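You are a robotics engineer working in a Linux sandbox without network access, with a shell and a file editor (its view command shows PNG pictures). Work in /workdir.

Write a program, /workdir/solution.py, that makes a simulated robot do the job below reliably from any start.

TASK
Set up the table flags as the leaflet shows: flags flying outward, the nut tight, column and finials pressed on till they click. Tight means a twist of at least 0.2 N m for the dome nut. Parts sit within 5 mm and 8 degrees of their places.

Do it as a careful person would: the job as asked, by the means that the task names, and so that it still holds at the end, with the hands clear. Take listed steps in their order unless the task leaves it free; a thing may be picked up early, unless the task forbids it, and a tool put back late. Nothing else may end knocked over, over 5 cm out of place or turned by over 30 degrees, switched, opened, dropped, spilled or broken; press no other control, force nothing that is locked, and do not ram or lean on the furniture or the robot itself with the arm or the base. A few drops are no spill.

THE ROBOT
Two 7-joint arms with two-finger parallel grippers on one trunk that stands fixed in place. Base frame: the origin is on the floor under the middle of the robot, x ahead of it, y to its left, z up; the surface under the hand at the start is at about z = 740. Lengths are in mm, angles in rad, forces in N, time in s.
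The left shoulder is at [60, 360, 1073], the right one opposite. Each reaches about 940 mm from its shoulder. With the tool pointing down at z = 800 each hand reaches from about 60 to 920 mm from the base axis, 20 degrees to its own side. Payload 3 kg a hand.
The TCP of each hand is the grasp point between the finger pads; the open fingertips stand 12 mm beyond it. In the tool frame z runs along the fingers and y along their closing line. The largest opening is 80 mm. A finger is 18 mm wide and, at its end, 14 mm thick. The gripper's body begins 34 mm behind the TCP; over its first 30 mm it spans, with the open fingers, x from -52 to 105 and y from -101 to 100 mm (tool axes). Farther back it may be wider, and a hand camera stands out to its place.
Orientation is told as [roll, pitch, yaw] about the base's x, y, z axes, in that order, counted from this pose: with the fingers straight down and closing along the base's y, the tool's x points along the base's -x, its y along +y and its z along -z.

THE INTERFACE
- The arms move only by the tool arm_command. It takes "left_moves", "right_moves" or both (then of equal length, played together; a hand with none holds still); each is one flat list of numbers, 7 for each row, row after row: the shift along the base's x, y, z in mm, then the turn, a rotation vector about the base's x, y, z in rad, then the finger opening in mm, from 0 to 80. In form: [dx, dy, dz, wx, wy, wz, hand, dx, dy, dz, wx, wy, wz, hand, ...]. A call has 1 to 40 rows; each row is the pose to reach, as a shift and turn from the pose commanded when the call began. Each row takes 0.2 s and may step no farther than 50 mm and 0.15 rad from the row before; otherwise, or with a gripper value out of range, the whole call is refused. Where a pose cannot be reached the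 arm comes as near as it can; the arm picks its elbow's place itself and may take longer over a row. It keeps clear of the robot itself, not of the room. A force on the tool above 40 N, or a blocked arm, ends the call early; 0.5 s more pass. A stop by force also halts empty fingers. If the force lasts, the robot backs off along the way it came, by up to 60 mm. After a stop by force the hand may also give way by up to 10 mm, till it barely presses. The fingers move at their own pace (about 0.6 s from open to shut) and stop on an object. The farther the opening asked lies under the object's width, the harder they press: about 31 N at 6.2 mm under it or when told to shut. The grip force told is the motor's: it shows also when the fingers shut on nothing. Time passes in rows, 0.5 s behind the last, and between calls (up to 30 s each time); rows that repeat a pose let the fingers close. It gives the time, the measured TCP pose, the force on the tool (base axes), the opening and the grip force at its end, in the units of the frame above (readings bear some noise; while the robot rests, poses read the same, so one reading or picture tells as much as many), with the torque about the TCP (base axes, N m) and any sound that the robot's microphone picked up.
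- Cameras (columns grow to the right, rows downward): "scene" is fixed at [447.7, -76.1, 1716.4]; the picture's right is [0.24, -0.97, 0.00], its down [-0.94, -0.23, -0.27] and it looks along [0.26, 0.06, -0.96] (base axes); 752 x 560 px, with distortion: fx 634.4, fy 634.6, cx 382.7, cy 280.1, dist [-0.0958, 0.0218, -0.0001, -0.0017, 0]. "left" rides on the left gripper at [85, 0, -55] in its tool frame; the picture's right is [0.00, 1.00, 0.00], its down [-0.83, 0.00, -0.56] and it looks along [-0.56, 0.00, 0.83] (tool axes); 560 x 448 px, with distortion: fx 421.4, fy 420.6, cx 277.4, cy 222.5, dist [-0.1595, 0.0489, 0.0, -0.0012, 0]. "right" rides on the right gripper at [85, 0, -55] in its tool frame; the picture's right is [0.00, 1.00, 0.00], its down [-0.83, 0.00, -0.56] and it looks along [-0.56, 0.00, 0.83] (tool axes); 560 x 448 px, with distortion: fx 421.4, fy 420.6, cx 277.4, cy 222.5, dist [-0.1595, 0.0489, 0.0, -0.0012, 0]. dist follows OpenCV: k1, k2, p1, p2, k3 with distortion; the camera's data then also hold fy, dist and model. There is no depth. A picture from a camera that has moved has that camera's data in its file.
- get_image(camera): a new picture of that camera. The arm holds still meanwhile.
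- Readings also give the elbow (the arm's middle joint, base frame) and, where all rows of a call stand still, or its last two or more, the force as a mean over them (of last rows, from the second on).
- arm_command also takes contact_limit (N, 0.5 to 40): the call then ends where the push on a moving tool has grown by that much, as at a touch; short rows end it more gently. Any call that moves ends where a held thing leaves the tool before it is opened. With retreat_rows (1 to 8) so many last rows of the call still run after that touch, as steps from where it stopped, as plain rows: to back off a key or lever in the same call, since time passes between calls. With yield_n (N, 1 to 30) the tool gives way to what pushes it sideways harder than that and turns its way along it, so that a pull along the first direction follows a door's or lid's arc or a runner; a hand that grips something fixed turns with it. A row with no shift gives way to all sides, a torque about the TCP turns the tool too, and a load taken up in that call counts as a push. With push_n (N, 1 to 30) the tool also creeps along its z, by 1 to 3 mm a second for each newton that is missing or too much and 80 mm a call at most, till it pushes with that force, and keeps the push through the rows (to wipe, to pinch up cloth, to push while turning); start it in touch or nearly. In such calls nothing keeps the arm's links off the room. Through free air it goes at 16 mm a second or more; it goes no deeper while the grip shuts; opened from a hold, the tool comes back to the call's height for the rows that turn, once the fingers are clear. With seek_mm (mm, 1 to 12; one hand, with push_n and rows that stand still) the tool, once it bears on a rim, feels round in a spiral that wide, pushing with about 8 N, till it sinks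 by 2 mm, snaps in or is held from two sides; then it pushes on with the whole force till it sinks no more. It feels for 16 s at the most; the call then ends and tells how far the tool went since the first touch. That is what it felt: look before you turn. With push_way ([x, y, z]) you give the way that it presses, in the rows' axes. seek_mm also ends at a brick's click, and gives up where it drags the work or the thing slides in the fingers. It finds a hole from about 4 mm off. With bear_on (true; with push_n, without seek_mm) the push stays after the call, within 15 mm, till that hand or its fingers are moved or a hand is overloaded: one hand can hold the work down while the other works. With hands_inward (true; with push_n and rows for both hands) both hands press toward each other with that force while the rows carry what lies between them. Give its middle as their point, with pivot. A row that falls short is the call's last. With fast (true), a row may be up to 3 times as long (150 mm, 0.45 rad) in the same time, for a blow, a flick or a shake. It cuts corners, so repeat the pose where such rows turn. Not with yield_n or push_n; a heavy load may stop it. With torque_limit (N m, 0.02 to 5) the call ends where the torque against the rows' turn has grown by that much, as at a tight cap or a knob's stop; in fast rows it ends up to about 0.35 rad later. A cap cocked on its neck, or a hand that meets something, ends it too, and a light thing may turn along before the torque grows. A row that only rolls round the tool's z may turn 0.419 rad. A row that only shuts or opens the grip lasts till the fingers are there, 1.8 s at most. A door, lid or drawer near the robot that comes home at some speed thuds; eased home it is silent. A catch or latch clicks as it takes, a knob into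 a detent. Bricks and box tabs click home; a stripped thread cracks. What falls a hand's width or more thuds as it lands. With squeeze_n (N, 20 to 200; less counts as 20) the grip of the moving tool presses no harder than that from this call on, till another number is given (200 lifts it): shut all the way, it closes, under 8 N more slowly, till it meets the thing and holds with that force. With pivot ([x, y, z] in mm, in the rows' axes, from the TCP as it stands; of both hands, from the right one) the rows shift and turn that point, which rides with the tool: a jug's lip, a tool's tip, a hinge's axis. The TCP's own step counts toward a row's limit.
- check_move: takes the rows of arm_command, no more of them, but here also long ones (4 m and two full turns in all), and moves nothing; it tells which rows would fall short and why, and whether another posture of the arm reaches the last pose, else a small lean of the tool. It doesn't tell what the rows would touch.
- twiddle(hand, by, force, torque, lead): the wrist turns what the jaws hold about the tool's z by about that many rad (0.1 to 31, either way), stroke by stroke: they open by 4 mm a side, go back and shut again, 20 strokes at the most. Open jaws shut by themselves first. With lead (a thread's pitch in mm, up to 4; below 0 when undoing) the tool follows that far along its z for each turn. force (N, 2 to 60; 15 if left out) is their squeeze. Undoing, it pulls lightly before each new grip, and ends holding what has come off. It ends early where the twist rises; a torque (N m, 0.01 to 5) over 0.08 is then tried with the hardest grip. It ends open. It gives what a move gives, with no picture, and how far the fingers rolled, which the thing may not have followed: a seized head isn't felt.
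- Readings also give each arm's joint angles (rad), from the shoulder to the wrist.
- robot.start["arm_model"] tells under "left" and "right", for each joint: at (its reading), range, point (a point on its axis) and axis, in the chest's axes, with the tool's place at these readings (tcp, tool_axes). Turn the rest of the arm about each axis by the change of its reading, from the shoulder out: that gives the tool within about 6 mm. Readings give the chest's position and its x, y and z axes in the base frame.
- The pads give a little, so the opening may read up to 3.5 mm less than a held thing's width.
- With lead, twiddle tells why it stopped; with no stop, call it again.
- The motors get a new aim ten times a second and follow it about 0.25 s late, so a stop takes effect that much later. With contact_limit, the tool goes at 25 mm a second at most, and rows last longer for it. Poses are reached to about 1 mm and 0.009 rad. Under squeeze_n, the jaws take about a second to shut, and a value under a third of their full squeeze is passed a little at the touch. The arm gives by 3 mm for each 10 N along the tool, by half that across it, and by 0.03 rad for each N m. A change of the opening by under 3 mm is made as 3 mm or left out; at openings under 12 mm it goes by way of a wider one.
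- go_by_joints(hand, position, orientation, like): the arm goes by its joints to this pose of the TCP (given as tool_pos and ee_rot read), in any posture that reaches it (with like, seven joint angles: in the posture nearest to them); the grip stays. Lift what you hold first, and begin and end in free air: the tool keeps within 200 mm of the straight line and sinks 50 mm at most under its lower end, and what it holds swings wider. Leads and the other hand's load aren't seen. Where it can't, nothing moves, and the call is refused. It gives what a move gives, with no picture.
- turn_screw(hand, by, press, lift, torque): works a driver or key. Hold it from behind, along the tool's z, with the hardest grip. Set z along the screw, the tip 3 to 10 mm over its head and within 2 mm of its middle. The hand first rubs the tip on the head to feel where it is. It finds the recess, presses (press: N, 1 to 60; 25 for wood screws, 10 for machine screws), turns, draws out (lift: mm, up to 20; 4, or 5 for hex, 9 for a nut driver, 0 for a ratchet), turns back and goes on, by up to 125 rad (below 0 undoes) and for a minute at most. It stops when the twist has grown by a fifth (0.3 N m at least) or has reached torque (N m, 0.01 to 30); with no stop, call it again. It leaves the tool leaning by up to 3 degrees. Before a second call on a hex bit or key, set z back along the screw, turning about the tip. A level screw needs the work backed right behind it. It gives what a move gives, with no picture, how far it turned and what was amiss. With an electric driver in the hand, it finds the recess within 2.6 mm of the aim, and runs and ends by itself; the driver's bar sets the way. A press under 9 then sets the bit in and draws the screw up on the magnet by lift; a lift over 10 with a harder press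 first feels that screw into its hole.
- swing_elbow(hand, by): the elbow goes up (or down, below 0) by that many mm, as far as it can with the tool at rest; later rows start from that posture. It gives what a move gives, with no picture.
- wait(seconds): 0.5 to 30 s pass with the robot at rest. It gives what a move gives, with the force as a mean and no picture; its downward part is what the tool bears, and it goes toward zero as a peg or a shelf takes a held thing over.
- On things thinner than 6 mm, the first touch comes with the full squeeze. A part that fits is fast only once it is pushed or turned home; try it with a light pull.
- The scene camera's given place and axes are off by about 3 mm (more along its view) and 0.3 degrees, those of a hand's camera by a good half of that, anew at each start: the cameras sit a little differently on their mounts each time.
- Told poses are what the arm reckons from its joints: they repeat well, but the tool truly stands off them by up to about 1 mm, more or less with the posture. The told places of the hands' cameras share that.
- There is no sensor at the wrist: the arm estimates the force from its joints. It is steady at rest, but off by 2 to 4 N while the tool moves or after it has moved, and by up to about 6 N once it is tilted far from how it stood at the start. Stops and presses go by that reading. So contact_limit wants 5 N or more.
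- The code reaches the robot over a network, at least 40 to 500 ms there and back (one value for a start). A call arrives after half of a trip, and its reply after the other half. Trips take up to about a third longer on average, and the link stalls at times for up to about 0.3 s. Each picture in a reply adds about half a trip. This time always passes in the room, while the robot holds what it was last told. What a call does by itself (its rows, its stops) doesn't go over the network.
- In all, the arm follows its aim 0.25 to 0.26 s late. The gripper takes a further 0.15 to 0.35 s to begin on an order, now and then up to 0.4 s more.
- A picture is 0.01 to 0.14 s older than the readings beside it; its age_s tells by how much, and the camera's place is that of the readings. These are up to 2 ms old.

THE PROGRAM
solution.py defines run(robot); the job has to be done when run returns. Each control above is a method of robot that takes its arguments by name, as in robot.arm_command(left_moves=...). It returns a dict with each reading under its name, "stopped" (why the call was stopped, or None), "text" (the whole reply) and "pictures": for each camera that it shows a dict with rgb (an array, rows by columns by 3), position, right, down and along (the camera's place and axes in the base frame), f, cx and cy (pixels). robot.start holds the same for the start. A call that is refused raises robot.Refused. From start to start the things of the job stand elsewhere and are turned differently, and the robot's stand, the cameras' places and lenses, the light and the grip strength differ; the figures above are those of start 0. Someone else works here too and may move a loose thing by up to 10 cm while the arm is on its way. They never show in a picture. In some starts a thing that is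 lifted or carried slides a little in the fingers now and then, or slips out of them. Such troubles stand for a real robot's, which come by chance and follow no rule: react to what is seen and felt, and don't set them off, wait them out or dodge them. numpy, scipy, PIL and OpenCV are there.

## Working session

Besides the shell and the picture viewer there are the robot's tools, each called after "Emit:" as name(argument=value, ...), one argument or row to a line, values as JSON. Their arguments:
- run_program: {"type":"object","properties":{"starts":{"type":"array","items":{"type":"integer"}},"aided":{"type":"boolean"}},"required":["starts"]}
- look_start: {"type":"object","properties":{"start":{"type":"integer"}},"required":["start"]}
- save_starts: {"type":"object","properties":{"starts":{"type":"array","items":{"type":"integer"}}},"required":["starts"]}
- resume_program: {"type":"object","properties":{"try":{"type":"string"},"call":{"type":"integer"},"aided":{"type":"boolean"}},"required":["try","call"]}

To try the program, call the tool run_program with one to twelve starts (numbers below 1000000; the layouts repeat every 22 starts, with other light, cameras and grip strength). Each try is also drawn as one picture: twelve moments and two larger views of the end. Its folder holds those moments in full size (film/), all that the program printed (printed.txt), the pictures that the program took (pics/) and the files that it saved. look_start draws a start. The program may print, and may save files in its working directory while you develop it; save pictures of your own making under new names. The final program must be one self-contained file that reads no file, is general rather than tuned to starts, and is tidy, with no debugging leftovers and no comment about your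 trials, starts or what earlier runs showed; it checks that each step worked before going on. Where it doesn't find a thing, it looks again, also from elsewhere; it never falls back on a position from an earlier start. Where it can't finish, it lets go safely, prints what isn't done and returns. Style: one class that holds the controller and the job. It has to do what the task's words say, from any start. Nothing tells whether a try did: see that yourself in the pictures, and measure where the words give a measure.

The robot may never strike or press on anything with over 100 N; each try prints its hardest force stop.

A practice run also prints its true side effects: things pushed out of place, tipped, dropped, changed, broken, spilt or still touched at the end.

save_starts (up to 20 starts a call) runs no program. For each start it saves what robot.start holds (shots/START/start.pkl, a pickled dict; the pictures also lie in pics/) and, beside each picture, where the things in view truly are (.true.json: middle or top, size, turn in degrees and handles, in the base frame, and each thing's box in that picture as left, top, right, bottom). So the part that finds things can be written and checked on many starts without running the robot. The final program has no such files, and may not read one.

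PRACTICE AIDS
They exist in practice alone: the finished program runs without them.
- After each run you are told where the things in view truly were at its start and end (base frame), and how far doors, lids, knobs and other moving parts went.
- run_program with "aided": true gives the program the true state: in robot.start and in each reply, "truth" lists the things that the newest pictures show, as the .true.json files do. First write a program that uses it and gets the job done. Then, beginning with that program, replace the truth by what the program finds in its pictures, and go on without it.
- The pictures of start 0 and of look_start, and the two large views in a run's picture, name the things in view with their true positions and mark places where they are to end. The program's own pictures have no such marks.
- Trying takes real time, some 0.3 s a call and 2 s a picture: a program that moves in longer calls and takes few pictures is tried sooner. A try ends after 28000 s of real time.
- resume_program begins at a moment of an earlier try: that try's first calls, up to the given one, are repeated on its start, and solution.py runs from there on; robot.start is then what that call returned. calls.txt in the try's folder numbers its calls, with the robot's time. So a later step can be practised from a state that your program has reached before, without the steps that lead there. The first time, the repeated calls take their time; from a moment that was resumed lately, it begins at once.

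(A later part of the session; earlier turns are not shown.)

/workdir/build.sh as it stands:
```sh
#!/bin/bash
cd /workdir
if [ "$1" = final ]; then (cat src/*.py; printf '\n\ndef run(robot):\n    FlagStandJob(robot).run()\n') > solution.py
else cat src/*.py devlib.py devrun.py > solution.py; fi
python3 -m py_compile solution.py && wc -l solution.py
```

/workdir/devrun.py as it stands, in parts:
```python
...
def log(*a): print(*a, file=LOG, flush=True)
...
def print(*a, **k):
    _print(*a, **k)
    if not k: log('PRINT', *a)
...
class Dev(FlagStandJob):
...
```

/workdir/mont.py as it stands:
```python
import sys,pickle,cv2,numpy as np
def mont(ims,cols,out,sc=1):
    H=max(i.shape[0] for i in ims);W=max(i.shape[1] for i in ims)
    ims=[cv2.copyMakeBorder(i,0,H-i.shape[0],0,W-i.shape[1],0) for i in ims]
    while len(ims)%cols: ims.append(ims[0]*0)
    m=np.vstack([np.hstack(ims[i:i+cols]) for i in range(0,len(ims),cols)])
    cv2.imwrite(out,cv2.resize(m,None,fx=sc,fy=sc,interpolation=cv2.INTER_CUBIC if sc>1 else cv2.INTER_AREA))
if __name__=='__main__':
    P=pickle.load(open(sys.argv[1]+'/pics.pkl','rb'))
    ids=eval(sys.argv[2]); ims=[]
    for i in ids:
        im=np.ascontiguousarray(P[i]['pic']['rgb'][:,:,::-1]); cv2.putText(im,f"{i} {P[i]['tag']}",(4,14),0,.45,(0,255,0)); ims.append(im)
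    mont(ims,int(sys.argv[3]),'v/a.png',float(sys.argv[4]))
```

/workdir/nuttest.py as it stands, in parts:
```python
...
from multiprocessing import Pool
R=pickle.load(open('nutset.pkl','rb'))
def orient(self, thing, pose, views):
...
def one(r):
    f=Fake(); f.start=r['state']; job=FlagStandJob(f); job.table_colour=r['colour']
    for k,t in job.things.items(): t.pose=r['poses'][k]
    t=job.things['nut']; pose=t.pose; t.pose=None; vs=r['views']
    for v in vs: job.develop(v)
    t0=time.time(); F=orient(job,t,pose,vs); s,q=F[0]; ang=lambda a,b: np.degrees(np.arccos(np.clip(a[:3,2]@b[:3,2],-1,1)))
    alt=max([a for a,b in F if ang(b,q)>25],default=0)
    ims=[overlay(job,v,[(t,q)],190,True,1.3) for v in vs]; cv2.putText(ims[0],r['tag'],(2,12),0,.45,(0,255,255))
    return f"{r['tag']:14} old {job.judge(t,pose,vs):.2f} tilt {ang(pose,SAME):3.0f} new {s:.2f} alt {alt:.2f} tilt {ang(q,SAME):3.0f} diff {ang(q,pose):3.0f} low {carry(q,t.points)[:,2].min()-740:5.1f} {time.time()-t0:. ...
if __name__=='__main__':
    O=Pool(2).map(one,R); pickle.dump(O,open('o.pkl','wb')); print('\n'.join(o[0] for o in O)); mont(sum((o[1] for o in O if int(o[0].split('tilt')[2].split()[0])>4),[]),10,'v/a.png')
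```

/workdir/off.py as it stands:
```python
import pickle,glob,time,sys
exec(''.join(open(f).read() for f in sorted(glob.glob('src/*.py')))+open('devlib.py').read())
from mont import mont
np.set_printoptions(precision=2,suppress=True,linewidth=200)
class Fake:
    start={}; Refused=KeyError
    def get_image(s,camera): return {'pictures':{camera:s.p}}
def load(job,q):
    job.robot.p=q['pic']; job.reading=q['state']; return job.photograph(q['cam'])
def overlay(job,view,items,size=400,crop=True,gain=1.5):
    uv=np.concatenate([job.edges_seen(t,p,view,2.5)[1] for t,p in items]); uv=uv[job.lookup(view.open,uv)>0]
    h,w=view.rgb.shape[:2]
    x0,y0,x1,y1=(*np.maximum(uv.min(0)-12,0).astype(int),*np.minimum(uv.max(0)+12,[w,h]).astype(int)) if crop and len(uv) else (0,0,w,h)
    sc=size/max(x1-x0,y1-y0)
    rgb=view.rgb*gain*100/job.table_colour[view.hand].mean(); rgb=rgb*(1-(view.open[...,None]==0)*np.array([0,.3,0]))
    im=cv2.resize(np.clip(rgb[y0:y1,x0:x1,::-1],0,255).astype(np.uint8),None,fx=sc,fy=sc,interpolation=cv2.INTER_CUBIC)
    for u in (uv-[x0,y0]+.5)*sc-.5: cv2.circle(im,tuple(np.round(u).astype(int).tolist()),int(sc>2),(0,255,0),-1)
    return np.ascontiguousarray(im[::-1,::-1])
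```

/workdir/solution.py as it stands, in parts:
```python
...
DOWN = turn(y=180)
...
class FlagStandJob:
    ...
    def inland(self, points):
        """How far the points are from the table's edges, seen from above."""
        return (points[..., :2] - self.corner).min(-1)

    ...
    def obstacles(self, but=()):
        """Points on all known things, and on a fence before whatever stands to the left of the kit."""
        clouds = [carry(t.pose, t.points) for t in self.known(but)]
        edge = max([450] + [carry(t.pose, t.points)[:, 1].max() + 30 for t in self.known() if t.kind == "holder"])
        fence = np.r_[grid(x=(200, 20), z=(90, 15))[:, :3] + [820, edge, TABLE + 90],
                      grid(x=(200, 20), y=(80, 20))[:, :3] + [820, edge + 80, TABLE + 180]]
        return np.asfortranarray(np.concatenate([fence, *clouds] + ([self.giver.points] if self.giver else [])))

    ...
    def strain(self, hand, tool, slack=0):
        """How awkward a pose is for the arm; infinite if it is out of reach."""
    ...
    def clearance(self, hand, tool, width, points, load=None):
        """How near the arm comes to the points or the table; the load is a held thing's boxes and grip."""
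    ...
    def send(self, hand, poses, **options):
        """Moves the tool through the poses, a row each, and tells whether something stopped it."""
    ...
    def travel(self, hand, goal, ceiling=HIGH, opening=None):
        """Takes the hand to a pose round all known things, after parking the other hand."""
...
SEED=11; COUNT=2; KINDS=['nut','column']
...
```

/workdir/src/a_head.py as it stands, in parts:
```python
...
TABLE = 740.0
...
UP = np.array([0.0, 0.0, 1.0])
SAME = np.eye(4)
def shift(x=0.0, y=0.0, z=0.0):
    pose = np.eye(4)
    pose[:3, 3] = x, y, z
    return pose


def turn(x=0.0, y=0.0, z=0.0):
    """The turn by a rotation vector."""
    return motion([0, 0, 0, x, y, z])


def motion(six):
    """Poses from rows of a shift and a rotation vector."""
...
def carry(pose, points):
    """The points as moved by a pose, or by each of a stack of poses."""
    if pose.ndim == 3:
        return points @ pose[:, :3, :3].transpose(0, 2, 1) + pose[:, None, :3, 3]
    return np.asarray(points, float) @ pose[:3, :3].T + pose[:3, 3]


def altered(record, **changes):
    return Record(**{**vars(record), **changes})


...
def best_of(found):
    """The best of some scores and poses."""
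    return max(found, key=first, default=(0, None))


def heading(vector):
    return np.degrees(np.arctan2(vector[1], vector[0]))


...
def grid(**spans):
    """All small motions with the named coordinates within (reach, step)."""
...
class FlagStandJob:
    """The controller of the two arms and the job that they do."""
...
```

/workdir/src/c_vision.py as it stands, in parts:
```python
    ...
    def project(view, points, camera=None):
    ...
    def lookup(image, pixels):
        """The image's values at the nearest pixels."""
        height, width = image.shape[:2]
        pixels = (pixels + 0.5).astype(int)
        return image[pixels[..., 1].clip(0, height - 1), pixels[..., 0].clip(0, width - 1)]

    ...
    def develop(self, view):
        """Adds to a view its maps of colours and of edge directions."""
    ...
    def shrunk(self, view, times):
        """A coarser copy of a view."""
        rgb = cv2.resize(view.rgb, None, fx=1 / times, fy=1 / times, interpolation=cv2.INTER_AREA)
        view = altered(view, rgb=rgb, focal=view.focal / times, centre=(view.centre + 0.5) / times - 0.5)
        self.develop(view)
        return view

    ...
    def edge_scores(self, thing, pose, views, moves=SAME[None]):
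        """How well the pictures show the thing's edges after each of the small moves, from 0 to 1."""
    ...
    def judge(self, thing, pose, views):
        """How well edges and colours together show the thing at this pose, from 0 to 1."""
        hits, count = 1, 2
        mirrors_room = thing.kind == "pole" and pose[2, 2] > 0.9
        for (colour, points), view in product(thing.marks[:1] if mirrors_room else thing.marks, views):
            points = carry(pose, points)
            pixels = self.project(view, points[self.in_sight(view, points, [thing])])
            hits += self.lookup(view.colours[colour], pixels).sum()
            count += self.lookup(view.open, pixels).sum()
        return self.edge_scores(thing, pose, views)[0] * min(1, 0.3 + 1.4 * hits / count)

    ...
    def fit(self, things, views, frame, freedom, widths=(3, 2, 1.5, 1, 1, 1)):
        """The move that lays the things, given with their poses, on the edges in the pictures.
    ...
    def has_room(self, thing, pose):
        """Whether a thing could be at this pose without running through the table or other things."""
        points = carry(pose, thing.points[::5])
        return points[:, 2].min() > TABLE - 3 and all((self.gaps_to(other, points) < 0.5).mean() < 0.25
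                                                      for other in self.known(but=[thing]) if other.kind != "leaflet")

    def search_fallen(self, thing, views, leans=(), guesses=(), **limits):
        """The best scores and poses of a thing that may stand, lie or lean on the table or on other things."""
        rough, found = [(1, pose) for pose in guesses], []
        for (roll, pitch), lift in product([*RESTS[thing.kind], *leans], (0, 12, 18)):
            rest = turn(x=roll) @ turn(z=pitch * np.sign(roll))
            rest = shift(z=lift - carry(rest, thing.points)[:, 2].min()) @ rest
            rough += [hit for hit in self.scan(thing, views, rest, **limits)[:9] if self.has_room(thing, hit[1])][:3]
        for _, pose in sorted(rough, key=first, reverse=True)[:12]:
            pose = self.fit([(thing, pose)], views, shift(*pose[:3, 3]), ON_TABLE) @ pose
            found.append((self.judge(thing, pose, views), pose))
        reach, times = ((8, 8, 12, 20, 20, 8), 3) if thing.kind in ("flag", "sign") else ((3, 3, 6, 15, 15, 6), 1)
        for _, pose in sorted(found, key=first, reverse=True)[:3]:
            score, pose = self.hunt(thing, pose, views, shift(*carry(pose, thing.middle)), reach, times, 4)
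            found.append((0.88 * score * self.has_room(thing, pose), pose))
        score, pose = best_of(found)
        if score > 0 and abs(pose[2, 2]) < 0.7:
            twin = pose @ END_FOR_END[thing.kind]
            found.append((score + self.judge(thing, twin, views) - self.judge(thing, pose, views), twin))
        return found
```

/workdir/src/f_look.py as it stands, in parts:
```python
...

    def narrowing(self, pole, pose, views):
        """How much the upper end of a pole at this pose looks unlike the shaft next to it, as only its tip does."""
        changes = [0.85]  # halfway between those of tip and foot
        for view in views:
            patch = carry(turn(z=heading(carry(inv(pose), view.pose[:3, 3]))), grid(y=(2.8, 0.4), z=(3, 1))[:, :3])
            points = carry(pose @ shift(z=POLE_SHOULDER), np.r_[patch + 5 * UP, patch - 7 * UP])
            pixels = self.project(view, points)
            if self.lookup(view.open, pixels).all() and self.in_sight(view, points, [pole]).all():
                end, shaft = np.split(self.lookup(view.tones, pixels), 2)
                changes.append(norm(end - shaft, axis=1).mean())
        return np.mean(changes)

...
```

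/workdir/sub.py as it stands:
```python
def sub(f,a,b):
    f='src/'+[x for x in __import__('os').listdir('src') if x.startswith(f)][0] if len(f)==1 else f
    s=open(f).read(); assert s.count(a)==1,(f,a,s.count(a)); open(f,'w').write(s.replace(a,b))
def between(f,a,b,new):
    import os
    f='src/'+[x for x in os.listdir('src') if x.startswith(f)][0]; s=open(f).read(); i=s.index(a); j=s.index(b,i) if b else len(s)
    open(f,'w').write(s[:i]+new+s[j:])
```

```bash
cd /workdir && export OMP_NUM_THREADS=1 OPENBLAS_NUM_THREADS=1 MALLOC_TRIM_THRESHOLD_=1000000000 MALLOC_MMAP_THRESHOLD_=1000000000 && python3 - <<'E'
from sub import *
sub('c', """        mirrors_room = thing.kind == "pole" and pose[2, 2] > 0.9
        for (colour, points), view in product(thing.marks[:1] if mirrors_room else thing.marks, views):
""", """        mirrors_room = thing.kind == "pole" if pose[2, 2] > 0.9 else thing.kind == "nut" and thing.pose is not None
        for (colour, points), view in product(thing.marks[:-1] if mirrors_room else thing.marks, views):
""")
sub('f', """            score, pose = best_of(found)
        if score and thing.period == 1:
""", """            score, pose = best_of(found)
        if score and thing.kind == "nut":
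            pose = self.tell_tilt(thing, pose, views)
        if score and thing.period == 1:
""")
sub('f', """    def narrowing(self""", '''    def tell_tilt(self, nut, pose, views):
        """The pose of a fallen nut that is about there. Its outline is nearly a ball's, so its hole counts extra."""
        def scores(pose, views, moves=SAME[None]):
            below = [view for view in views if carry(inv(pose), view.pose[:3, 3])[2] < -30]
            return self.edge_scores(nut, pose, views, moves) + 0.25 * self.edge_scores(hole, pose, below, moves)

        hole, centre = altered(nut, solids=nut.solids[2:3]), shift(*carry(pose, 7 * UP))
        coarse, shifts = [self.shrunk(view, 3) for view in views], motion(grid(x=(4, 1), y=(4, 1), z=(6, 1)))
        rough, found = [], [(1.12 * scores(pose, views + coarse)[0] - 0.05 * (pose[2, 2] < 0.99), pose)]
        for roll in range(0, 181, 18):
            for yaw in np.linspace(0, 360, int(30 * np.sin(np.radians(roll))) + 1, endpoint=False):
                guess = centre @ turn(z=yaw) @ turn(x=roll) @ shift(z=-7)
                near = scores(guess, coarse, shifts) * (shifts[:, 2, 3] + carry(guess, nut.points)[:, 2].min() > TABLE - 3)
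                rough.append((near.max(), shifts[near.argmax()] @ guess))
        for _, guess in sorted(rough, key=first, reverse=True)[:12]:
            guess = self.fit([(nut, guess)], views, centre, (2, 2, 2, 8, 8, 8)) @ guess
            found.append((scores(guess, views + coarse)[0] * self.has_room(nut, shift(z=1.5) @ guess), guess))
        return best_of(found)[1]

    def narrowing(self''')
s=open('nuttest.py').read()
s=s.replace("F=orient(job,t,pose,vs);","F=[(0,job.tell_tilt(t,pose,vs))];").replace("new {s:.2f} alt {alt:.2f} ","")
open('nuttest.py','w').write(s)
E
python3 nuttest.py | cut -c1-15,24- | paste - -
```

```text
028_117 p21     tilt 139 tilt  40 diff 111 low  16.4 8s	028_117 p32     tilt 126 tilt  40 diff 108 low  17.5 8s
028_117 p43     tilt 126 tilt  40 diff 109 low  17.8 7s	028_117 p77     tilt 126 tilt  89 diff  82 low  18.1 7s
031_111 p31     tilt 126 tilt 126 diff   0 low  -0.1 8s	031_112 p43     tilt   0 tilt   0 diff   0 low  -0.7 7s
031_114 p31     tilt  93 tilt  90 diff 176 low  -0.7 8s	031_114 p42     tilt  89 tilt  90 diff   2 low  -0.3 7s
031_119 p46     tilt   0 tilt 166 diff 166 low  -2.4 7s	031_119 p57     tilt   0 tilt   0 diff   0 low  -0.1 7s
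031_120 p31     tilt   0 tilt   0 diff   0 low  -0.1 8s	034_113 p34     tilt   0 tilt   2 diff   2 low  -1.2 8s
034_116 p31     tilt   0 tilt   0 diff   0 low  -0.1 8s	034_118 p39     tilt   1 tilt   1 diff   0 low  -1.2 8s
034_124 p37     tilt  90 tilt  98 diff   8 low  -1.9 8s	034_21 p20      tilt   0 tilt   0 diff   0 low  -0.1 7s
038_112 p41     tilt   0 tilt   0 diff   0 low  -0.1 7s	042_110 p41     tilt   0 tilt   0 diff   0 low  -0.1 7s
042_122 p18     tilt   0 tilt   1 diff   1 low  -0.5 8s	044_210 p18     tilt 167 tilt 167 diff   0 low   0.3 8s
045_111 p43     tilt   0 tilt   0 diff   0 low  -0.1 7s	045_113 p49     tilt   1 tilt   1 diff   0 low  -1.1 11s
045_115 p46     tilt   0 tilt   0 diff   0 low  17.9 9s	045_118 p77     tilt   0 tilt   1 diff   1 low  -1.5 8s
045_118 p89     tilt   0 tilt   1 diff   1 low  -1.3 7s	045_122 p18     tilt   0 tilt 177 diff 177 low  -0.8 8s
045_125 p54     tilt   0 tilt   0 diff   0 low  -0.1 11s	045_127 p46     tilt   0 tilt   0 diff   0 low  -0.1 9s
045_210 p18     tilt 176 tilt 161 diff  18 low  -1.9 8s	045_210 p33     tilt  20 tilt 160 diff 180 low  -1.8 8s
045_210 p89     tilt 160 tilt 161 diff   1 low  -1.7 7s	045_210 p104    tilt 133 tilt 179 diff  48 low  -1.1 8s
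045_210 p116    tilt 126 tilt 180 diff  54 low  -1.0 7s	045_210 p128    tilt  22 tilt  90 diff  73 low  -1.2 7s
045_210 p140    tilt  22 tilt  90 diff  74 low  -1.9 7s	
```

```bash
cd /workdir && export OMP_NUM_THREADS=1 OPENBLAS_NUM_THREADS=1 MALLOC_TRIM_THRESHOLD_=1000000000 MALLOC_MMAP_THRESHOLD_=1000000000 && cat > nut2.py <<'E'
from off import *
from multiprocessing import Pool
R=pickle.load(open('nutset.pkl','rb'))
def one(r):
    f=Fake(); f.start=r['state']; job=FlagStandJob(f); job.table_colour=r['colour']
    for k,t in job.things.items(): t.pose=r['poses'][k]
    t=job.things['nut']; pose=t.pose; t.pose=None; vs=r['views']
    for v in vs: job.develop(v)
    C=[(1,pose)]; hr=job.has_room
    def has_room(n,p): C.append((hr(n,p),shift(z=-1.5)@p)); return C[-1][0]
    job.has_room=has_room; job.tell_tilt(t,pose,vs); co=[job.shrunk(v,3) for v in vs]; out=[]
    for ok,p in C:
        row=[ok,np.degrees(np.arccos(min(1,p[2,2]))),heading(p[:,2]),carry(p,t.points)[:,2].min()-740]
        for V in (vs,co):
            B=[v for v in V if carry(inv(p),v.pose[:3,3])[2]<-30]
            row+=[job.edge_scores(t,p,V)[0],job.edge_scores(altered(t,solids=t.solids[2:3]),p,B)[0]]
        # darkness of the hole against its face
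        a=np.radians(np.arange(0,360,30)); ring=np.c_[np.cos(a),np.sin(a),0*a]
        row.append(np.mean([np.mean(job.lookup(v.tones,job.project(v,carry(p,1.5*ring)))[:,0])-np.mean(job.lookup(v.tones,job.project(v,carry(p,7*ring)))[:,0]) for v in vs if carry(inv(p),v.pose[:3,3])[2]<-30] or [0]))
        out.append(row)
    return r['tag'],np.array(out)
if __name__=='__main__':
    O=Pool(2).map(one,R); pickle.dump(O,open('o.pkl','wb'))
    for tag,a in O:
        a=a[a[:,0]>0]; s=a[:,4]+a[:,6]+.25*(a[:,5]+a[:,7]); up=a[:,1]<60
        if up.any() and (~up).any(): print(f'{tag:13}',a[up][s[up].argmax()][[1,3,4,6]],a[~up][s[~up].argmax()][[1,3,4,6,5,7,8]])
E
python3 nut2.py
```

```text
028_117 p21   [39.62 16.39  0.46  0.52] [159.07  18.79   0.2    0.45   0.37   0.47   3.11]
028_117 p32   [39.56 17.52  0.48  0.54] [157.64  19.99   0.23   0.45   0.4    0.5    3.41]
028_117 p43   [40.32 17.8   0.5   0.52] [158.53  20.36   0.23   0.46   0.3    0.39   3.02]
028_117 p77   [14.43 20.68  0.36  0.45] [89.46 18.05  0.48  0.47  0.    0.    0.  ]
031_111 p31   [19.96 -3.22  0.23  0.38] [126.19  -0.13   0.34   0.42   0.3    0.2    0.15]
031_112 p43   [ 0.22 -0.73  0.32  0.51] [106.05  -3.77   0.15   0.33   0.11   0.31   3.26]
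031_114 p31   [29.65 -1.6   0.25  0.4 ] [90.13 -0.69  0.31  0.37  0.22  0.2   1.4 ]
031_114 p42   [18.01  1.73  0.27  0.43] [99.11  1.6   0.28  0.4   0.23  0.28 -0.69]
031_119 p46   [ 0.91 -1.28  0.27  0.43] [163.38  -2.81   0.16   0.32   0.44   0.58   4.04]
031_119 p57   [ 1.53 -1.17  0.29  0.45] [149.39  -3.52   0.13   0.3    0.1    0.28   0.81]
031_120 p31   [1.81 0.19 0.3  0.42] [146.44  -3.37   0.16   0.31   0.19   0.31   3.07]
034_113 p34   [ 2.08 -1.24  0.35  0.47] [145.74  -3.57   0.15   0.34   0.23   0.35   3.24]
034_116 p31   [ 0.3  -0.11  0.32  0.45] [146.47  -3.08   0.13   0.32   0.19   0.29   2.98]
034_118 p39   [ 1.12 -1.43  0.36  0.48] [122.43  -0.41   0.15   0.27   0.51   0.61   6.04]
034_124 p37   [18.38 -0.58  0.2   0.39] [98.26 -1.93  0.26  0.42  0.    0.    0.  ]
034_21 p20    [ 1.01 -0.96  0.29  0.39] [108.62  -3.19   0.17   0.32   0.16   0.37   0.48]
038_112 p41   [ 1.9  -1.2   0.29  0.48] [161.17  -0.5    0.13   0.34   0.19   0.36   2.15]
042_110 p41   [ 0.34 -0.23  0.32  0.49] [161.48  -3.38   0.13   0.35   0.22   0.3    1.34]
042_122 p18   [ 1.02 -0.48  0.36  0.51] [124.49  -2.54   0.1    0.29   0.13   0.32   3.72]
044_210 p18   [20.54  3.07  0.59  0.67] [167.08   0.28   0.59   0.61   0.69   0.49  -5.07]
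045_111 p43   [ 4.76 -2.15  0.33  0.51] [156.88  -0.34   0.13   0.35   0.2    0.22   0.64]
045_113 p49   [ 1.42 -1.74  0.35  0.47] [126.84  -2.43   0.11   0.23   0.47   0.56   4.92]
045_115 p46   [ 2.22 17.19  0.42  0.53] [152.69   7.71   0.34   0.41   0.21   0.21   1.62]
045_118 p77   [ 1.23 -1.54  0.34  0.46] [122.29   0.35   0.14   0.25   0.5    0.62   5.67]
045_118 p89   [ 0.76 -1.29  0.33  0.47] [145.85  -3.33   0.17   0.34   0.2    0.28   2.96]
045_122 p18   [10.97 -2.83  0.27  0.45] [177.2   -0.75   0.2    0.35   0.31   0.45   2.88]
045_125 p54   [ 0.58 -0.65  0.34  0.52] [145.11  -4.45   0.18   0.39   0.2    0.31   2.46]
045_127 p46   [ 1.53 -1.19  0.26  0.4 ] [161.17  -1.3    0.13   0.29   0.25   0.34   2.11]
045_210 p18   [18.29  2.9   0.4   0.45] [161.35  -1.93   0.41   0.44   0.44   0.34  -1.34]
045_210 p33   [20.35  2.63  0.42  0.47] [160.51  -1.75   0.44   0.47   0.2    0.12  -0.87]
045_210 p89   [20.24  2.59  0.4   0.49] [160.66  -1.67   0.44   0.48   0.16   0.1   -0.36]
045_210 p104  [0.37 6.95 0.47 0.54] [179.32  -1.06   0.46   0.5    0.35   0.26  -2.73]
045_210 p116  [0.86 6.93 0.47 0.54] [179.57  -0.96   0.47   0.5    0.38   0.35  -3.23]
045_210 p128  [33.73 -4.21  0.21  0.35] [90.28 -1.23  0.24  0.29  0.17  0.21  1.29]
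045_210 p140  [32.76 -4.15  0.21  0.35] [90.05 -1.89  0.23  0.27  0.31  0.22  1.45]
```

```bash
cd /workdir && export OMP_NUM_THREADS=1 OPENBLAS_NUM_THREADS=1 MALLOC_TRIM_THRESHOLD_=1000000000 MALLOC_MMAP_THRESHOLD_=1000000000 && python3 - <<'E'
from sub import *
between('f', "    def tell_tilt", "    def narrowing", '''    def tell_tilt(self, nut, pose, views):
        """The pose of a fallen nut that is about there. Its outline is nearly a ball's, so its hole counts extra."""
        def scores(guess, seen, moves=SAME[None]):
            from_below = [view for view in seen if carry(inv(guess), view.pose[:3, 3])[2] < -30]
            return self.edge_scores(nut, guess, seen, moves) * (1 + self.edge_scores(hole, guess, from_below, moves))

        hole, centre = altered(nut, solids=nut.solids[2:3]), shift(*carry(pose, 7 * UP))
        coarse, shifts = [self.shrunk(view, 3) for view in views], motion(grid(x=(4, 1), y=(4, 1), z=(6, 1)))
        rough, found = [], [((1.12 if pose[2, 2] > 0.99 else 1) * scores(pose, views)[0], pose)]
        for roll in range(0, 181, 18):
            for yaw in np.linspace(0, 360, int(30 * np.sin(np.radians(roll))) + 1, endpoint=False):
                guess = centre @ turn(z=yaw) @ turn(x=roll) @ shift(z=-7)
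                lowest = carry(guess, nut.points)[:, 2].min() + shifts[:, 2, 3]
                near = scores(guess, coarse, shifts) * (lowest > TABLE - 3)
                rough.append((near.max(), shifts[near.argmax()] @ guess))
        for _, guess in sorted(rough, key=first, reverse=True)[:16]:
            guess = self.fit([(nut, guess)], views, centre, (2, 2, 2, 8, 8, 8)) @ guess
            found.append((scores(guess, views)[0] * self.has_room(nut, shift(z=1) @ guess), guess))
        return best_of(found)[1]

''')
E
python3 nuttest.py | cut -c1-15,24- | paste - -
```

```text
028_117 p21     tilt 139 tilt  40 diff 111 low  16.4 8s	028_117 p32     tilt 126 tilt  40 diff 108 low  17.5 8s
028_117 p43     tilt 126 tilt  40 diff 109 low  17.8 8s	028_117 p77     tilt 126 tilt  89 diff  82 low  18.1 9s
031_111 p31     tilt 126 tilt 126 diff   0 low  -0.1 7s	031_112 p43     tilt   0 tilt   0 diff   0 low  -0.7 7s
031_114 p31     tilt  93 tilt  90 diff 176 low  -0.7 7s	031_114 p42     tilt  89 tilt  90 diff   2 low  -0.3 7s
031_119 p46     tilt   0 tilt   1 diff   1 low  -1.3 7s	031_119 p57     tilt   0 tilt   0 diff   0 low  -0.1 7s
031_120 p31     tilt   0 tilt   0 diff   0 low  -0.1 8s	034_113 p34     tilt   0 tilt   2 diff   2 low  -1.2 7s
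034_116 p31     tilt   0 tilt   0 diff   0 low  -0.1 8s	034_118 p39     tilt   1 tilt   1 diff   0 low  -1.2 8s
034_124 p37     tilt  90 tilt  90 diff   0 low   0.0 7s	034_21 p20      tilt   0 tilt   0 diff   0 low  -0.1 8s
038_112 p41     tilt   0 tilt   0 diff   0 low  -0.1 8s	042_110 p41     tilt   0 tilt   0 diff   0 low  -0.1 8s
042_122 p18     tilt   0 tilt   1 diff   1 low  -0.5 8s	044_210 p18     tilt 167 tilt 161 diff   6 low  -1.1 8s
045_111 p43     tilt   0 tilt   1 diff   1 low  -0.8 8s	045_113 p49     tilt   1 tilt   1 diff   0 low  -1.1 8s
045_115 p46     tilt   0 tilt   0 diff   0 low  17.9 6s	045_118 p77     tilt   0 tilt   1 diff   1 low  -1.5 8s
045_118 p89     tilt   0 tilt   1 diff   1 low  -1.3 8s	045_122 p18     tilt   0 tilt   0 diff   0 low  -0.1 7s
045_125 p54     tilt   0 tilt   0 diff   0 low  -0.1 8s	045_127 p46     tilt   0 tilt   0 diff   0 low  -0.1 8s
045_210 p18     tilt 176 tilt 161 diff  18 low  -1.9 8s	045_210 p33     tilt  20 tilt 160 diff 180 low  -1.8 8s
045_210 p89     tilt 160 tilt 162 diff   2 low  -1.4 7s	045_210 p104    tilt 133 tilt 179 diff  48 low  -1.3 7s
045_210 p116    tilt 126 tilt 180 diff  54 low  -0.9 8s	045_210 p128    tilt  22 tilt  90 diff  73 low  -1.2 8s
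045_210 p140    tilt  22 tilt  90 diff  74 low  -1.8 8s	
```

```bash
cd /workdir && python3 - <<'E'
from sub import *
between('a', 'RESTS = {', '         "flag": [*product((90', '''RESTS = {"column": [(90, 0), (0, 0)], "yoke": [(93, 0), (45, 0), (0, 0)], "finial": [(91, 0), (0, 0)],
         "nut": [(roll, 0) for roll in (90, 126, 161, 180, 0)],
         "pole": [(roll, 0) for roll in (92, 88, 99, 81, 108, 72)],
''')
E
cat > xflip.py <<'E'

# experiment: tumble a part over a free place, COUNT times, and stop when it is fitted
_insert = Dev.insert
def tumbling(self, hand, thing, spin):
    if not hasattr(self, 'rng'):
        self.rng = np.random.default_rng(int(self.robot.start['left_tool_pos'][0] * 10) + SEED); self.left = {n: COUNT for n in NAMES}
    if self.left.get(thing.name):
        self.left[thing.name] -= 1
        pts = self.obstacles([thing]); spots = grid(x=(60, 10), y=(330, 10))[:, :3] + [640, 0, TABLE]
        room = np.minimum(KDTree(pts[:, :2]).query(spots[:, :2])[0], self.inland(spots) - 40)
        for spot in spots[np.argsort(-room)][:200]:
            a = self.rng.uniform(0, 6.28); lean = self.rng.uniform(45, 70)
            tool = shift(*spot + self.rng.uniform(70, 130) * UP) @ turn(lean * np.cos(a), lean * np.sin(a)) @ DOWN
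            if self.strain(hand, tool) < 10 and self.clearance(hand, tool, 50, pts) > 15:
                self.travel(hand, tool); log('DROP', thing.name, carry(thing.pose, thing.middle))
                self.robot.arm_command(**{hand + '_moves': [0] * 6 + [min(80, self.reading[hand + '_width'] + 20)]})
                self.send(hand, [self.tool[hand]] * 3)
    return _insert(self, hand, thing, spin)
Dev.insert = tumbling
_advance = Dev.advance
Dev.advance = lambda self: all(self.things[n].fitted for n in NAMES) or _advance(self)
E
./build.sh && (echo "SEED=1; COUNT=2; NAMES=['nut']"; cat xflip.py) >> solution.py; python3 -c "import ast;ast.parse(open('solution.py').read())"; cat devrun.py | tail -30
```

```text
2198 solution.py
    def errors(self, things):
        tp = true_poses(self.robot.truth); out = []
        for t in things:
            if t.pose is None or t.kind == 'leaflet': continue
            c = np.array(CENTRES[t.kind]); T = true_of(tp, t.name, t.pose)
            if T is not None and norm(carry(t.pose, c) - carry(T, c)) < 150:
                p = max(t.period, 1e-3); out.append(f"{t.name} s={t.score:.2f} err {carry(t.pose, c) - carry(T, c)} {(heading(t.pose[:,0]) - heading(T[:,0]) + p / 2) % p - p / 2:.1f}")
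        return out
def traced(name, after):
    f = getattr(FlagStandJob, name)
    def g(self, *a, **k):
        head = f"[{self.robot.n} p{len(self.pics)} t{self.reading['time']:.0f}] {name}({', '.join(map(brief, a))})"
        if not after: log(head); self.tag = name + ' ' + ' '.join(brief(x) for x in a if isinstance(x, Record))
        t = time.process_time(); r = f(self, *a, **k); t = time.process_time() - t
        if after:
            h = a[0] if a and isinstance(a[0], str) and a[0] in HANDS else None
            log('   ', head, '->', brief(r), f'{t:.1f}s' if t > 1 else '', *self.errors([x for x in a if isinstance(x, Record) and hasattr(x, 'kind')] if name.startswith(('re','loc','find')) else []),
                *([self.reading[h + '_force'], self.reading[h + '_moment'][2], self.reading[h + '_width'], self.reading[h + '_gripper_force'], self.tool[h][:3, 3]] if h else []))
        return r
    setattr(Dev, name, g)
for n in 'sweep survey pick put_down set_aside install insert place_base screw_on let_go look_at_stand hold_out withdraw straighten lay_down tighten views_of move_stand take_hold'.split():
    if hasattr(FlagStandJob, n): traced(n, False)
for n in 'refresh refit_grip refit_seat locate find_again feel lower press roll line_up choose_site set_fingers narrowing'.split():
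    if hasattr(FlagStandJob, n): traced(n, True)
def run(robot):
    job = Dev(Spy(robot))
    try: job.run()
    except Exception as e: log(traceback.format_exc()); print('FAILED', repr(e))
    finally:
        log('cpu', time.process_time()); pickle.dump(job.pics, open('pics.pkl', 'wb'))
```

Emit:
run_program(
  starts=[110,112,114,116,119,121,123,210],
  aided=true,
)

```text
start 110: the program ran to its end; ended at 1011 s after 344 calls; force stops 0; side effects: none; picture: runs/046_start110/film.png
truly, at the start (base frame, mm): flag stand base middle [743.0, -61.0, 756.0], turned -142.0 degrees; two socket yoke middle [632.0, -236.0, 760.0], turned -66.0 degrees; flag pole middle [808.0, 89.0, 847.0], turned -101.0 degrees; blue flag middle [764.0, 150.0, 789.0], turned 79.0 degrees; flag pole middle [822.0, -203.0, 847.0], turned -85.0 degrees; red flag middle [772.0, -256.0, 789.0], turned -85.0 degrees; welcome sign middle [717.0, 154.0, 770.0], turned -101.0 degrees; square column middle [526.0, 90.0, 773.0], turned 148.0 degrees; dome nut middle [621.0, 159.0, 750.0], turned 22.0 degrees; spear finial middle [634.0, 97.0, 755.0], turned -100.0 degrees; spear finial middle [571.0, -263.0, 755.0], turned 167.0 degrees; flag holder middle [768.0, 144.0, 763.0], turned -101.0 degrees; grooved post middle [775.0, 481.0, 834.0], turned -90.0 degrees; thumb nut middle [655.0, 480.0, 748.0], turned 180.0 degrees
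truly, at the end (base frame, mm): flag stand base middle [709.0, -72.0, 756.0], turned -96.0 degrees; two socket yoke middle [721.0, -73.0, 824.0], turned 83.0 degrees; flag pole middle [808.0, 89.0, 847.0], turned -101.0 degrees; blue flag middle [764.0, 150.0, 789.0], turned 79.0 degrees; flag pole middle [822.0, -203.0, 847.0], turned -85.0 degrees; red flag middle [772.0, -256.0, 789.0], turned -85.0 degrees; welcome sign middle [717.0, 154.0, 770.0], turned -101.0 degrees; square column middle [721.0, -73.0, 791.0], turned 84.0 degrees; dome nut middle [721.0, -73.0, 825.0], turned 93.0 degrees; spear finial middle [634.0, 97.0, 755.0], turned -100.0 degrees; spear finial middle [571.0, -263.0, 755.0], turned 167.0 degrees
the nut slipped out of the fingers
the nut slipped out of the fingers
Not done: the left pole is not fitted, the right pole is not fitted, the left flag is not fitted, the right flag is not fitted, the left finial is not fitted, the right finial is not fitted, the sign is not fitted

start 112: the program ran to its end; ended at 925 s after 324 calls; force stops 0; side effects: none; picture: runs/046_start112/film.png
truly, at the start (base frame, mm): flag stand base middle [774.0, -83.0, 756.0], turned 19.0 degrees; two socket yoke middle [622.0, -8.0, 760.0], turned -95.0 degrees; flag pole middle [836.0, 132.0, 847.0], turned -51.0 degrees; blue flag middle [761.0, 138.0, 789.0], turned 129.0 degrees; flag pole middle [826.0, -284.0, 847.0], turned -110.0 degrees; red flag middle [759.0, -310.0, 789.0], turned -110.0 degrees; welcome sign middle [727.0, 105.0, 770.0], turned -51.0 degrees; square column middle [606.0, 107.0, 773.0], turned 114.0 degrees; dome nut middle [635.0, -332.0, 750.0], turned -26.0 degrees; spear finial middle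 [581.0, -41.0, 755.0], turned -129.0 degrees; spear finial middle [585.0, -172.0, 755.0], turned -164.0 degrees; flag holder middle [767.0, 138.0, 763.0], turned -51.0 degrees; flag holder middle [765.0, -307.0, 763.0], turned -110.0 degrees
truly, at the end (base frame, mm): flag stand base middle [691.0, -85.0, 756.0], turned -120.0 degrees; two socket yoke middle [702.0, -91.0, 824.0], turned -120.0 degrees; flag pole middle [836.0, 132.0, 847.0], turned -51.0 degrees; blue flag middle [761.0, 138.0, 789.0], turned 129.0 degrees; flag pole middle [826.0, -284.0, 847.0], turned -110.0 degrees; red flag middle [759.0, -310.0, 789.0], turned -110.0 degrees; welcome sign middle [727.0, 105.0, 770.0], turned -51.0 degrees; square column middle [702.0, -91.0, 791.0], turned 60.0 degrees; dome nut middle [702.0, -91.0, 825.0], turned -155.0 degrees; spear finial middle [581.0, -41.0, 755.0], turned -129.0 degrees; spear finial middle [585.0, -172.0, 755.0], turned -164.0 degrees
the nut slipped out of the fingers
the nut slipped out of the fingers
Not done: the left pole is not fitted, the right pole is not fitted, the left flag is not fitted, the right flag is not fitted, the left finial is not fitted, the right finial is not fitted, the sign is not fitted

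start 114: the program ran to its end; ended at 1180 s after 431 calls; force stops 0; side effects: none; picture: runs/046_start114/film.png
truly, at the start (base frame, mm): flag stand base middle [796.0, 69.0, 756.0], turned -169.0 degrees; two socket yoke middle [610.0, 0.0, 760.0], turned 92.0 degrees; flag pole middle [793.0, 288.0, 847.0], turned -61.0 degrees; blue flag middle [721.0, 307.0, 789.0], turned 119.0 degrees; flag pole middle [831.0, -113.0, 847.0], turned -118.0 degrees; red flag middle [761.0, -130.0, 789.0], turned -118.0 degrees; welcome sign middle [682.0, 280.0, 770.0], turned -61.0 degrees; square column middle [580.0, 232.0, 773.0], turned 140.0 degrees; dome nut middle [592.0, -89.0, 750.0], turned 91.0 degrees; spear finial middle [609.0, 93.0, 755.0], turned 85.0 degrees; spear finial middle [515.0, 58.0, 755.0], turned 119.0 degrees; flag holder middle [768.0, -128.0, 763.0], turned -118.0 degrees; flag holder middle [727.0, 305.0, 763.0], turned -61.0 degrees
truly, at the end (base frame, mm): flag stand base middle [711.0, 89.0, 756.0], turned -106.0 degrees; two socket yoke middle [722.0, 86.0, 824.0], turned 74.0 degrees; flag pole middle [793.0, 288.0, 847.0], turned -61.0 degrees; blue flag middle [721.0, 307.0, 789.0], turned 119.0 degrees; flag pole middle [831.0, -113.0, 847.0], turned -118.0 degrees; red flag middle [761.0, -130.0, 789.0], turned -118.0 degrees; welcome sign middle [682.0, 280.0, 770.0], turned -61.0 degrees; square column middle [723.0, 86.0, 791.0], turned 164.0 degrees; dome nut middle [723.0, 86.0, 825.0], turned -176.0 degrees; spear finial middle [609.0, 93.0, 755.0], turned 85.0 degrees; spear finial middle [515.0, 58.0, 755.0], turned 119.0 degrees
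the base is not where it was
the nut slipped out of the fingers
the nut is not where it was
the nut slipped out of the fingers
Not done: the left pole is not fitted, the right pole is not fitted, the left flag is not fitted, the right flag is not fitted, the left finial is not fitted, the right finial is not fitted, the sign is not fitted

start 116: the program ran to its end; ended at 752 s after 297 calls; force stops 0; side effects: none; picture: runs/046_start116/film.png
truly, at the start (base frame, mm): flag stand base middle [756.0, 25.0, 756.0], turned -98.0 degrees; two socket yoke middle [613.0, 41.0, 760.0], turned -44.0 degrees; flag pole middle [779.0, 203.0, 847.0], turned -108.0 degrees; blue flag middle [744.0, 269.0, 789.0], turned 72.0 degrees; flag pole middle [699.0, -145.0, 847.0], turned -104.0 degrees; red flag middle [635.0, -178.0, 789.0], turned -104.0 degrees; welcome sign middle [698.0, 279.0, 770.0], turned -108.0 degrees; square column middle [545.0, 246.0, 773.0], turned 83.0 degrees; dome nut middle [594.0, 186.0, 750.0], turned -64.0 degrees; spear finial middle [596.0, 119.0, 755.0], turned 41.0 degrees; spear finial middle [585.0, 239.0, 755.0], turned -171.0 degrees; flag holder middle [641.0, -175.0, 763.0], turned -104.0 degrees
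truly, at the end (base frame, mm): flag stand base middle [730.0, 24.0, 756.0], turned -91.0 degrees; two socket yoke middle [742.0, 24.0, 824.0], turned -92.0 degrees; flag pole middle [779.0, 203.0, 847.0], turned -108.0 degrees; blue flag middle [744.0, 269.0, 789.0], turned 72.0 degrees; flag pole middle [699.0, -145.0, 847.0], turned -104.0 degrees; red flag middle [635.0, -178.0, 789.0], turned -104.0 degrees; welcome sign middle [698.0, 279.0, 770.0], turned -108.0 degrees; square column middle [742.0, 24.0, 791.0], turned 89.0 degrees; dome nut middle [742.0, 24.0, 825.0], turned -36.0 degrees; spear finial middle [596.0, 119.0, 755.0], turned 41.0 degrees; spear finial middle [585.0, 239.0, 755.0], turned -171.0 degrees
the nut slipped out of the fingers
the nut slipped out of the fingers
Not done: the left pole is not fitted, the right pole is not fitted, the left flag is not fitted, the right flag is not fitted, the left finial is not fitted, the right finial is not fitted, the sign is not fitted

start 119: the program ran to its end; ended at 1669 s after 632 calls; force stops 0; side effects: none; picture: runs/046_start119/film.png
truly, at the start (base frame, mm): flag stand base middle [815.0, -5.0, 756.0], turned -172.0 degrees; two socket yoke middle [676.0, -46.0, 760.0], turned 96.0 degrees; flag pole middle [806.0, 155.0, 847.0], turned -85.0 degrees; blue flag middle [747.0, 202.0, 789.0], turned 96.0 degrees; flag pole middle [796.0, -177.0, 847.0], turned -65.0 degrees; red flag middle [767.0, -243.0, 789.0], turned -65.0 degrees; welcome sign middle [701.0, 193.0, 770.0], turned -84.0 degrees; square column middle [614.0, -119.0, 773.0], turned -94.0 degrees; dome nut middle [599.0, -60.0, 750.0], turned 8.0 degrees; spear finial middle [639.0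, 51.0, 755.0], turned 141.0 degrees; spear finial middle [646.0, -234.0, 755.0], turned -101.0 degrees; flag holder middle [770.0, -237.0, 763.0], turned -65.0 degrees; flag holder middle [753.0, 198.0, 763.0], turned -84.0 degrees
truly, at the end (base frame, mm): flag stand base middle [714.0, -64.0, 756.0], turned -96.0 degrees; two socket yoke middle [726.0, -65.0, 824.0], turned 83.0 degrees; flag pole middle [806.0, 155.0, 847.0], turned -85.0 degrees; blue flag middle [747.0, 202.0, 789.0], turned 96.0 degrees; flag pole middle [796.0, -177.0, 847.0], turned -65.0 degrees; red flag middle [767.0, -243.0, 789.0], turned -65.0 degrees; welcome sign middle [701.0, 193.0, 770.0], turned -84.0 degrees; square column middle [726.0, -65.0, 791.0], turned -96.0 degrees; dome nut middle [726.0, -65.0, 825.0], turned 54.0 degrees; spear finial middle [639.0, 51.0, 755.0], turned 141.0 degrees; spear finial middle [646.0, -234.0, 755.0], turned -101.0 degrees
the nut slipped out of the fingers
the nut slipped out of the fingers
Not done: the left pole is not fitted, the right pole is not fitted, the left flag is not fitted, the right flag is not fitted, the left finial is not fitted, the right finial is not fitted, the sign is not fitted

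start 121: the program ran to its end; ended at 981 s after 395 calls; force stops 0; side effects: none; picture: runs/046_start121/film.png
truly, at the start (base frame, mm): flag stand base middle [738.0, 19.0, 756.0], turned -90.0 degrees; two socket yoke middle [575.0, 101.0, 760.0], turned 92.0 degrees; flag pole middle [736.0, 234.0, 847.0], turned -77.0 degrees; blue flag middle [671.0, 272.0, 789.0], turned 103.0 degrees; flag pole middle [814.0, -127.0, 847.0], turned -90.0 degrees; red flag middle [760.0, -174.0, 789.0], turned -90.0 degrees; welcome sign middle [627.0, 257.0, 770.0], turned -77.0 degrees; square column middle [555.0, 199.0, 773.0], turned -69.0 degrees; dome nut middle [646.0, 94.0, 750.0], turned -89.0 degrees; spear finial middle [576.0, -78.0, 755.0], turned 176.0 degrees; spear finial middle [823.0, 86.0, 755.0], turned 102.0 degrees; flag holder middle [765.0, -169.0, 763.0], turned -90.0 degrees; flag holder middle [677.0, 269.0, 763.0], turned -77.0 degrees
truly, at the end (base frame, mm): flag stand base middle [730.0, 49.0, 756.0], turned -91.0 degrees; two socket yoke middle [742.0, 49.0, 824.0], turned 89.0 degrees; flag pole middle [736.0, 234.0, 847.0], turned -77.0 degrees; blue flag middle [671.0, 272.0, 789.0], turned 103.0 degrees; flag pole middle [814.0, -127.0, 847.0], turned -90.0 degrees; red flag middle [760.0, -174.0, 789.0], turned -90.0 degrees; welcome sign middle [627.0, 257.0, 770.0], turned -77.0 degrees; square column middle [742.0, 49.0, 791.0], turned -1.0 degrees; dome nut middle [742.0, 49.0, 825.0], turned -45.0 degrees; spear finial middle [576.0, -78.0, 755.0], turned 176.0 degrees; spear finial middle [572.0, -152.0, 755.0], turned 72.0 degrees
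the nut slipped out of the fingers
the nut slipped out of the fingers
Not done: the left pole is not fitted, the right pole is not fitted, the left flag is not fitted, the right flag is not fitted, the left finial is not fitted, the right finial is not fitted, the sign is not fitted

start 123: the program ran to its end; ended at 1768 s after 622 calls; force stops 0; side effects: none; picture: runs/046_start123/film.png
truly, at the start (base frame, mm): flag stand base middle [746.0, 42.0, 756.0], turned 112.0 degrees; two socket yoke middle [566.0, 126.0, 760.0], turned -66.0 degrees; flag pole middle [794.0, 216.0, 847.0], turned -100.0 degrees; blue flag middle [749.0, 276.0, 789.0], turned 80.0 degrees; flag pole middle [816.0, -124.0, 847.0], turned -90.0 degrees; red flag middle [762.0, -171.0, 789.0], turned -90.0 degrees; welcome sign middle [702.0, 279.0, 770.0], turned -100.0 degrees; square column middle [604.0, 333.0, 773.0], turned -26.0 degrees; dome nut middle [862.0, 135.0, 750.0], turned -55.0 degrees; spear finial middle [639.0, 239.0, 755.0], turned -85.0 degrees; spear finial middle [618.0, -274.0, 755.0], turned -174.0 degrees; flag holder middle [767.0, -167.0, 763.0], turned -90.0 degrees; flag holder middle [753.0, 271.0, 763.0], turned -100.0 degrees; thumb nut middle [655.0, 580.0, 748.0], turned 180.0 degrees
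truly, at the end (base frame, mm): flag stand base middle [692.0, 51.0, 756.0], turned -110.0 degrees; two socket yoke middle [703.0, 46.0, 824.0], turned -110.0 degrees; flag pole middle [795.0, 217.0, 847.0], turned -100.0 degrees; blue flag middle [749.0, 276.0, 789.0], turned 80.0 degrees; flag pole middle [816.0, -124.0, 847.0], turned -90.0 degrees; red flag middle [762.0, -171.0, 789.0], turned -90.0 degrees; welcome sign middle [702.0, 279.0, 770.0], turned -100.0 degrees; square column middle [703.0, 47.0, 791.0], turned -110.0 degrees; dome nut middle [703.0, 47.0, 825.0], turned 74.0 degrees; spear finial middle [639.0, 239.0, 755.0], turned -85.0 degrees; spear finial middle [618.0, -274.0, 755.0], turned -174.0 degrees
the nut slipped out of the fingers
the yoke has slid in the fingers
the nut slipped out of the fingers
the nut slipped out of the fingers
the nut slipped out of the fingers
the nut does not rest where it was put
Not done: the left pole is not fitted, the right pole is not fitted, the left flag is not fitted, the right flag is not fitted, the left finial is not fitted, the right finial is not fitted, the sign is not fitted

start 210: the program ran to its end; ended at 1441 s after 490 calls; force stops 0; side effects: none; picture: runs/046_start210/film.png
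truly, at the start (base frame, mm): flag stand base middle [767.0, -35.0, 756.0], turned 30.0 degrees; two socket yoke middle [592.0, -105.0, 760.0], turned 160.0 degrees; flag pole middle [802.0, 128.0, 847.0], turned -99.0 degrees; blue flag middle [757.0, 189.0, 789.0], turned 81.0 degrees; flag pole middle [802.0, -226.0, 847.0], turned -73.0 degrees; red flag middle [764.0, -288.0, 789.0], turned -73.0 degrees; welcome sign middle [710.0, 192.0, 770.0], turned -99.0 degrees; square column middle [615.0, 111.0, 773.0], turned -152.0 degrees; dome nut middle [833.0, -155.0, 750.0], turned 101.0 degrees; spear finial middle [643.0, 15.0, 755.0], turned 178.0 degrees; spear finial middle [655.0, -186.0, 755.0], turned 15.0 degrees; flag holder middle [761.0, 183.0, 763.0], turned -99.0 degrees; grooved post middle [775.0, 481.0, 834.0], turned -90.0 degrees; flag holder middle [767.0, -282.0, 763.0], turned -73.0 degrees; leaflet middle [1023.0, 49.0, 873.0], turned -80.0 degrees; peg holder middle [775.0, 515.0, 760.0], turned -90.0 degrees
truly, at the end (base frame, mm): flag stand base middle [709.0, -88.0, 756.0], turned -80.0 degrees; two socket yoke middle [721.0, -86.0, 824.0], turned -80.0 degrees; flag pole middle [802.0, 128.0, 847.0], turned -99.0 degrees; blue flag middle [757.0, 189.0, 789.0], turned 81.0 degrees; flag pole middle [802.0, -227.0, 847.0], turned -73.0 degrees; red flag middle [764.0, -288.0, 789.0], turned -73.0 degrees; welcome sign middle [710.0, 192.0, 770.0], turned -99.0 degrees; square column middle [721.0, -86.0, 791.0], turned -169.0 degrees; dome nut middle [721.0, -86.0, 825.0], turned -121.0 degrees; spear finial middle [570.0, -151.0, 755.0], turned -169.0 degrees; spear finial middle [655.0, -186.0, 755.0], turned 15.0 degrees
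the column slipped out of the fingers
the yoke slipped out of the fingers
the nut slipped out of the fingers
the nut slipped out of the fingers
Not done: the left pole is not fitted, the right pole is not fitted, the left flag is not fitted, the right flag is not fitted, the left finial is not fitted, the right finial is not fitted, the sign is not fitted
```

```bash
cd /workdir && for s in 110 112 114 116 119 121 123 210; do echo "$s: $(grep -E "DROP|PRINT the nut|take_hold\(nut|move_stand" runs/046_start$s/log.txt | sed -E 's/.*take_hold\(nut, plan\((.)[a-z]*,([0-9]*)\.[0-9],tilt ([0-9]*).*/\1\2\/\3/; s/DROP.*/DROP/; s/PRINT the nut (slipped).*/slip/; s/PRINT the nut /!/; s/.*move_stand.*/STAND/' | tr '\n' ' ')"; done
```

```text
110: r7/0 DROP slip l33/130 l12/100 r16/0 r3/0 DROP slip l9/0 
112: r3/0 DROP slip l0/90 r19/0 r3/0 DROP slip l7/0 
114: l3/0 DROP slip r37/130 !is not where it was r39/120 l0/90 r19/0 l3/0 DROP slip l3/0 
116: l5/0 DROP slip l5/0 DROP slip l5/0 
119: r3/0 DROP slip r25/140 r1/90 l19/0 l6/0 DROP slip STAND STAND STAND STAND STAND l49/140 l8/90 r19/0 r3/0 
121: l4/0 DROP slip l9/100 r16/0 l4/0 DROP slip l30/140 r0/90 l19/0 l4/0 
123: l13/15 slip l15/18 l4/0 DROP slip l28/140 l7/90 r19/0 l3/0 DROP slip r1/90 r7/90 slip r19/110 l0/90 r21/0 !does not rest where it was put l4/0 
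210: r13/5 r3/0 DROP slip r4/0 DROP slip l11/0 
```

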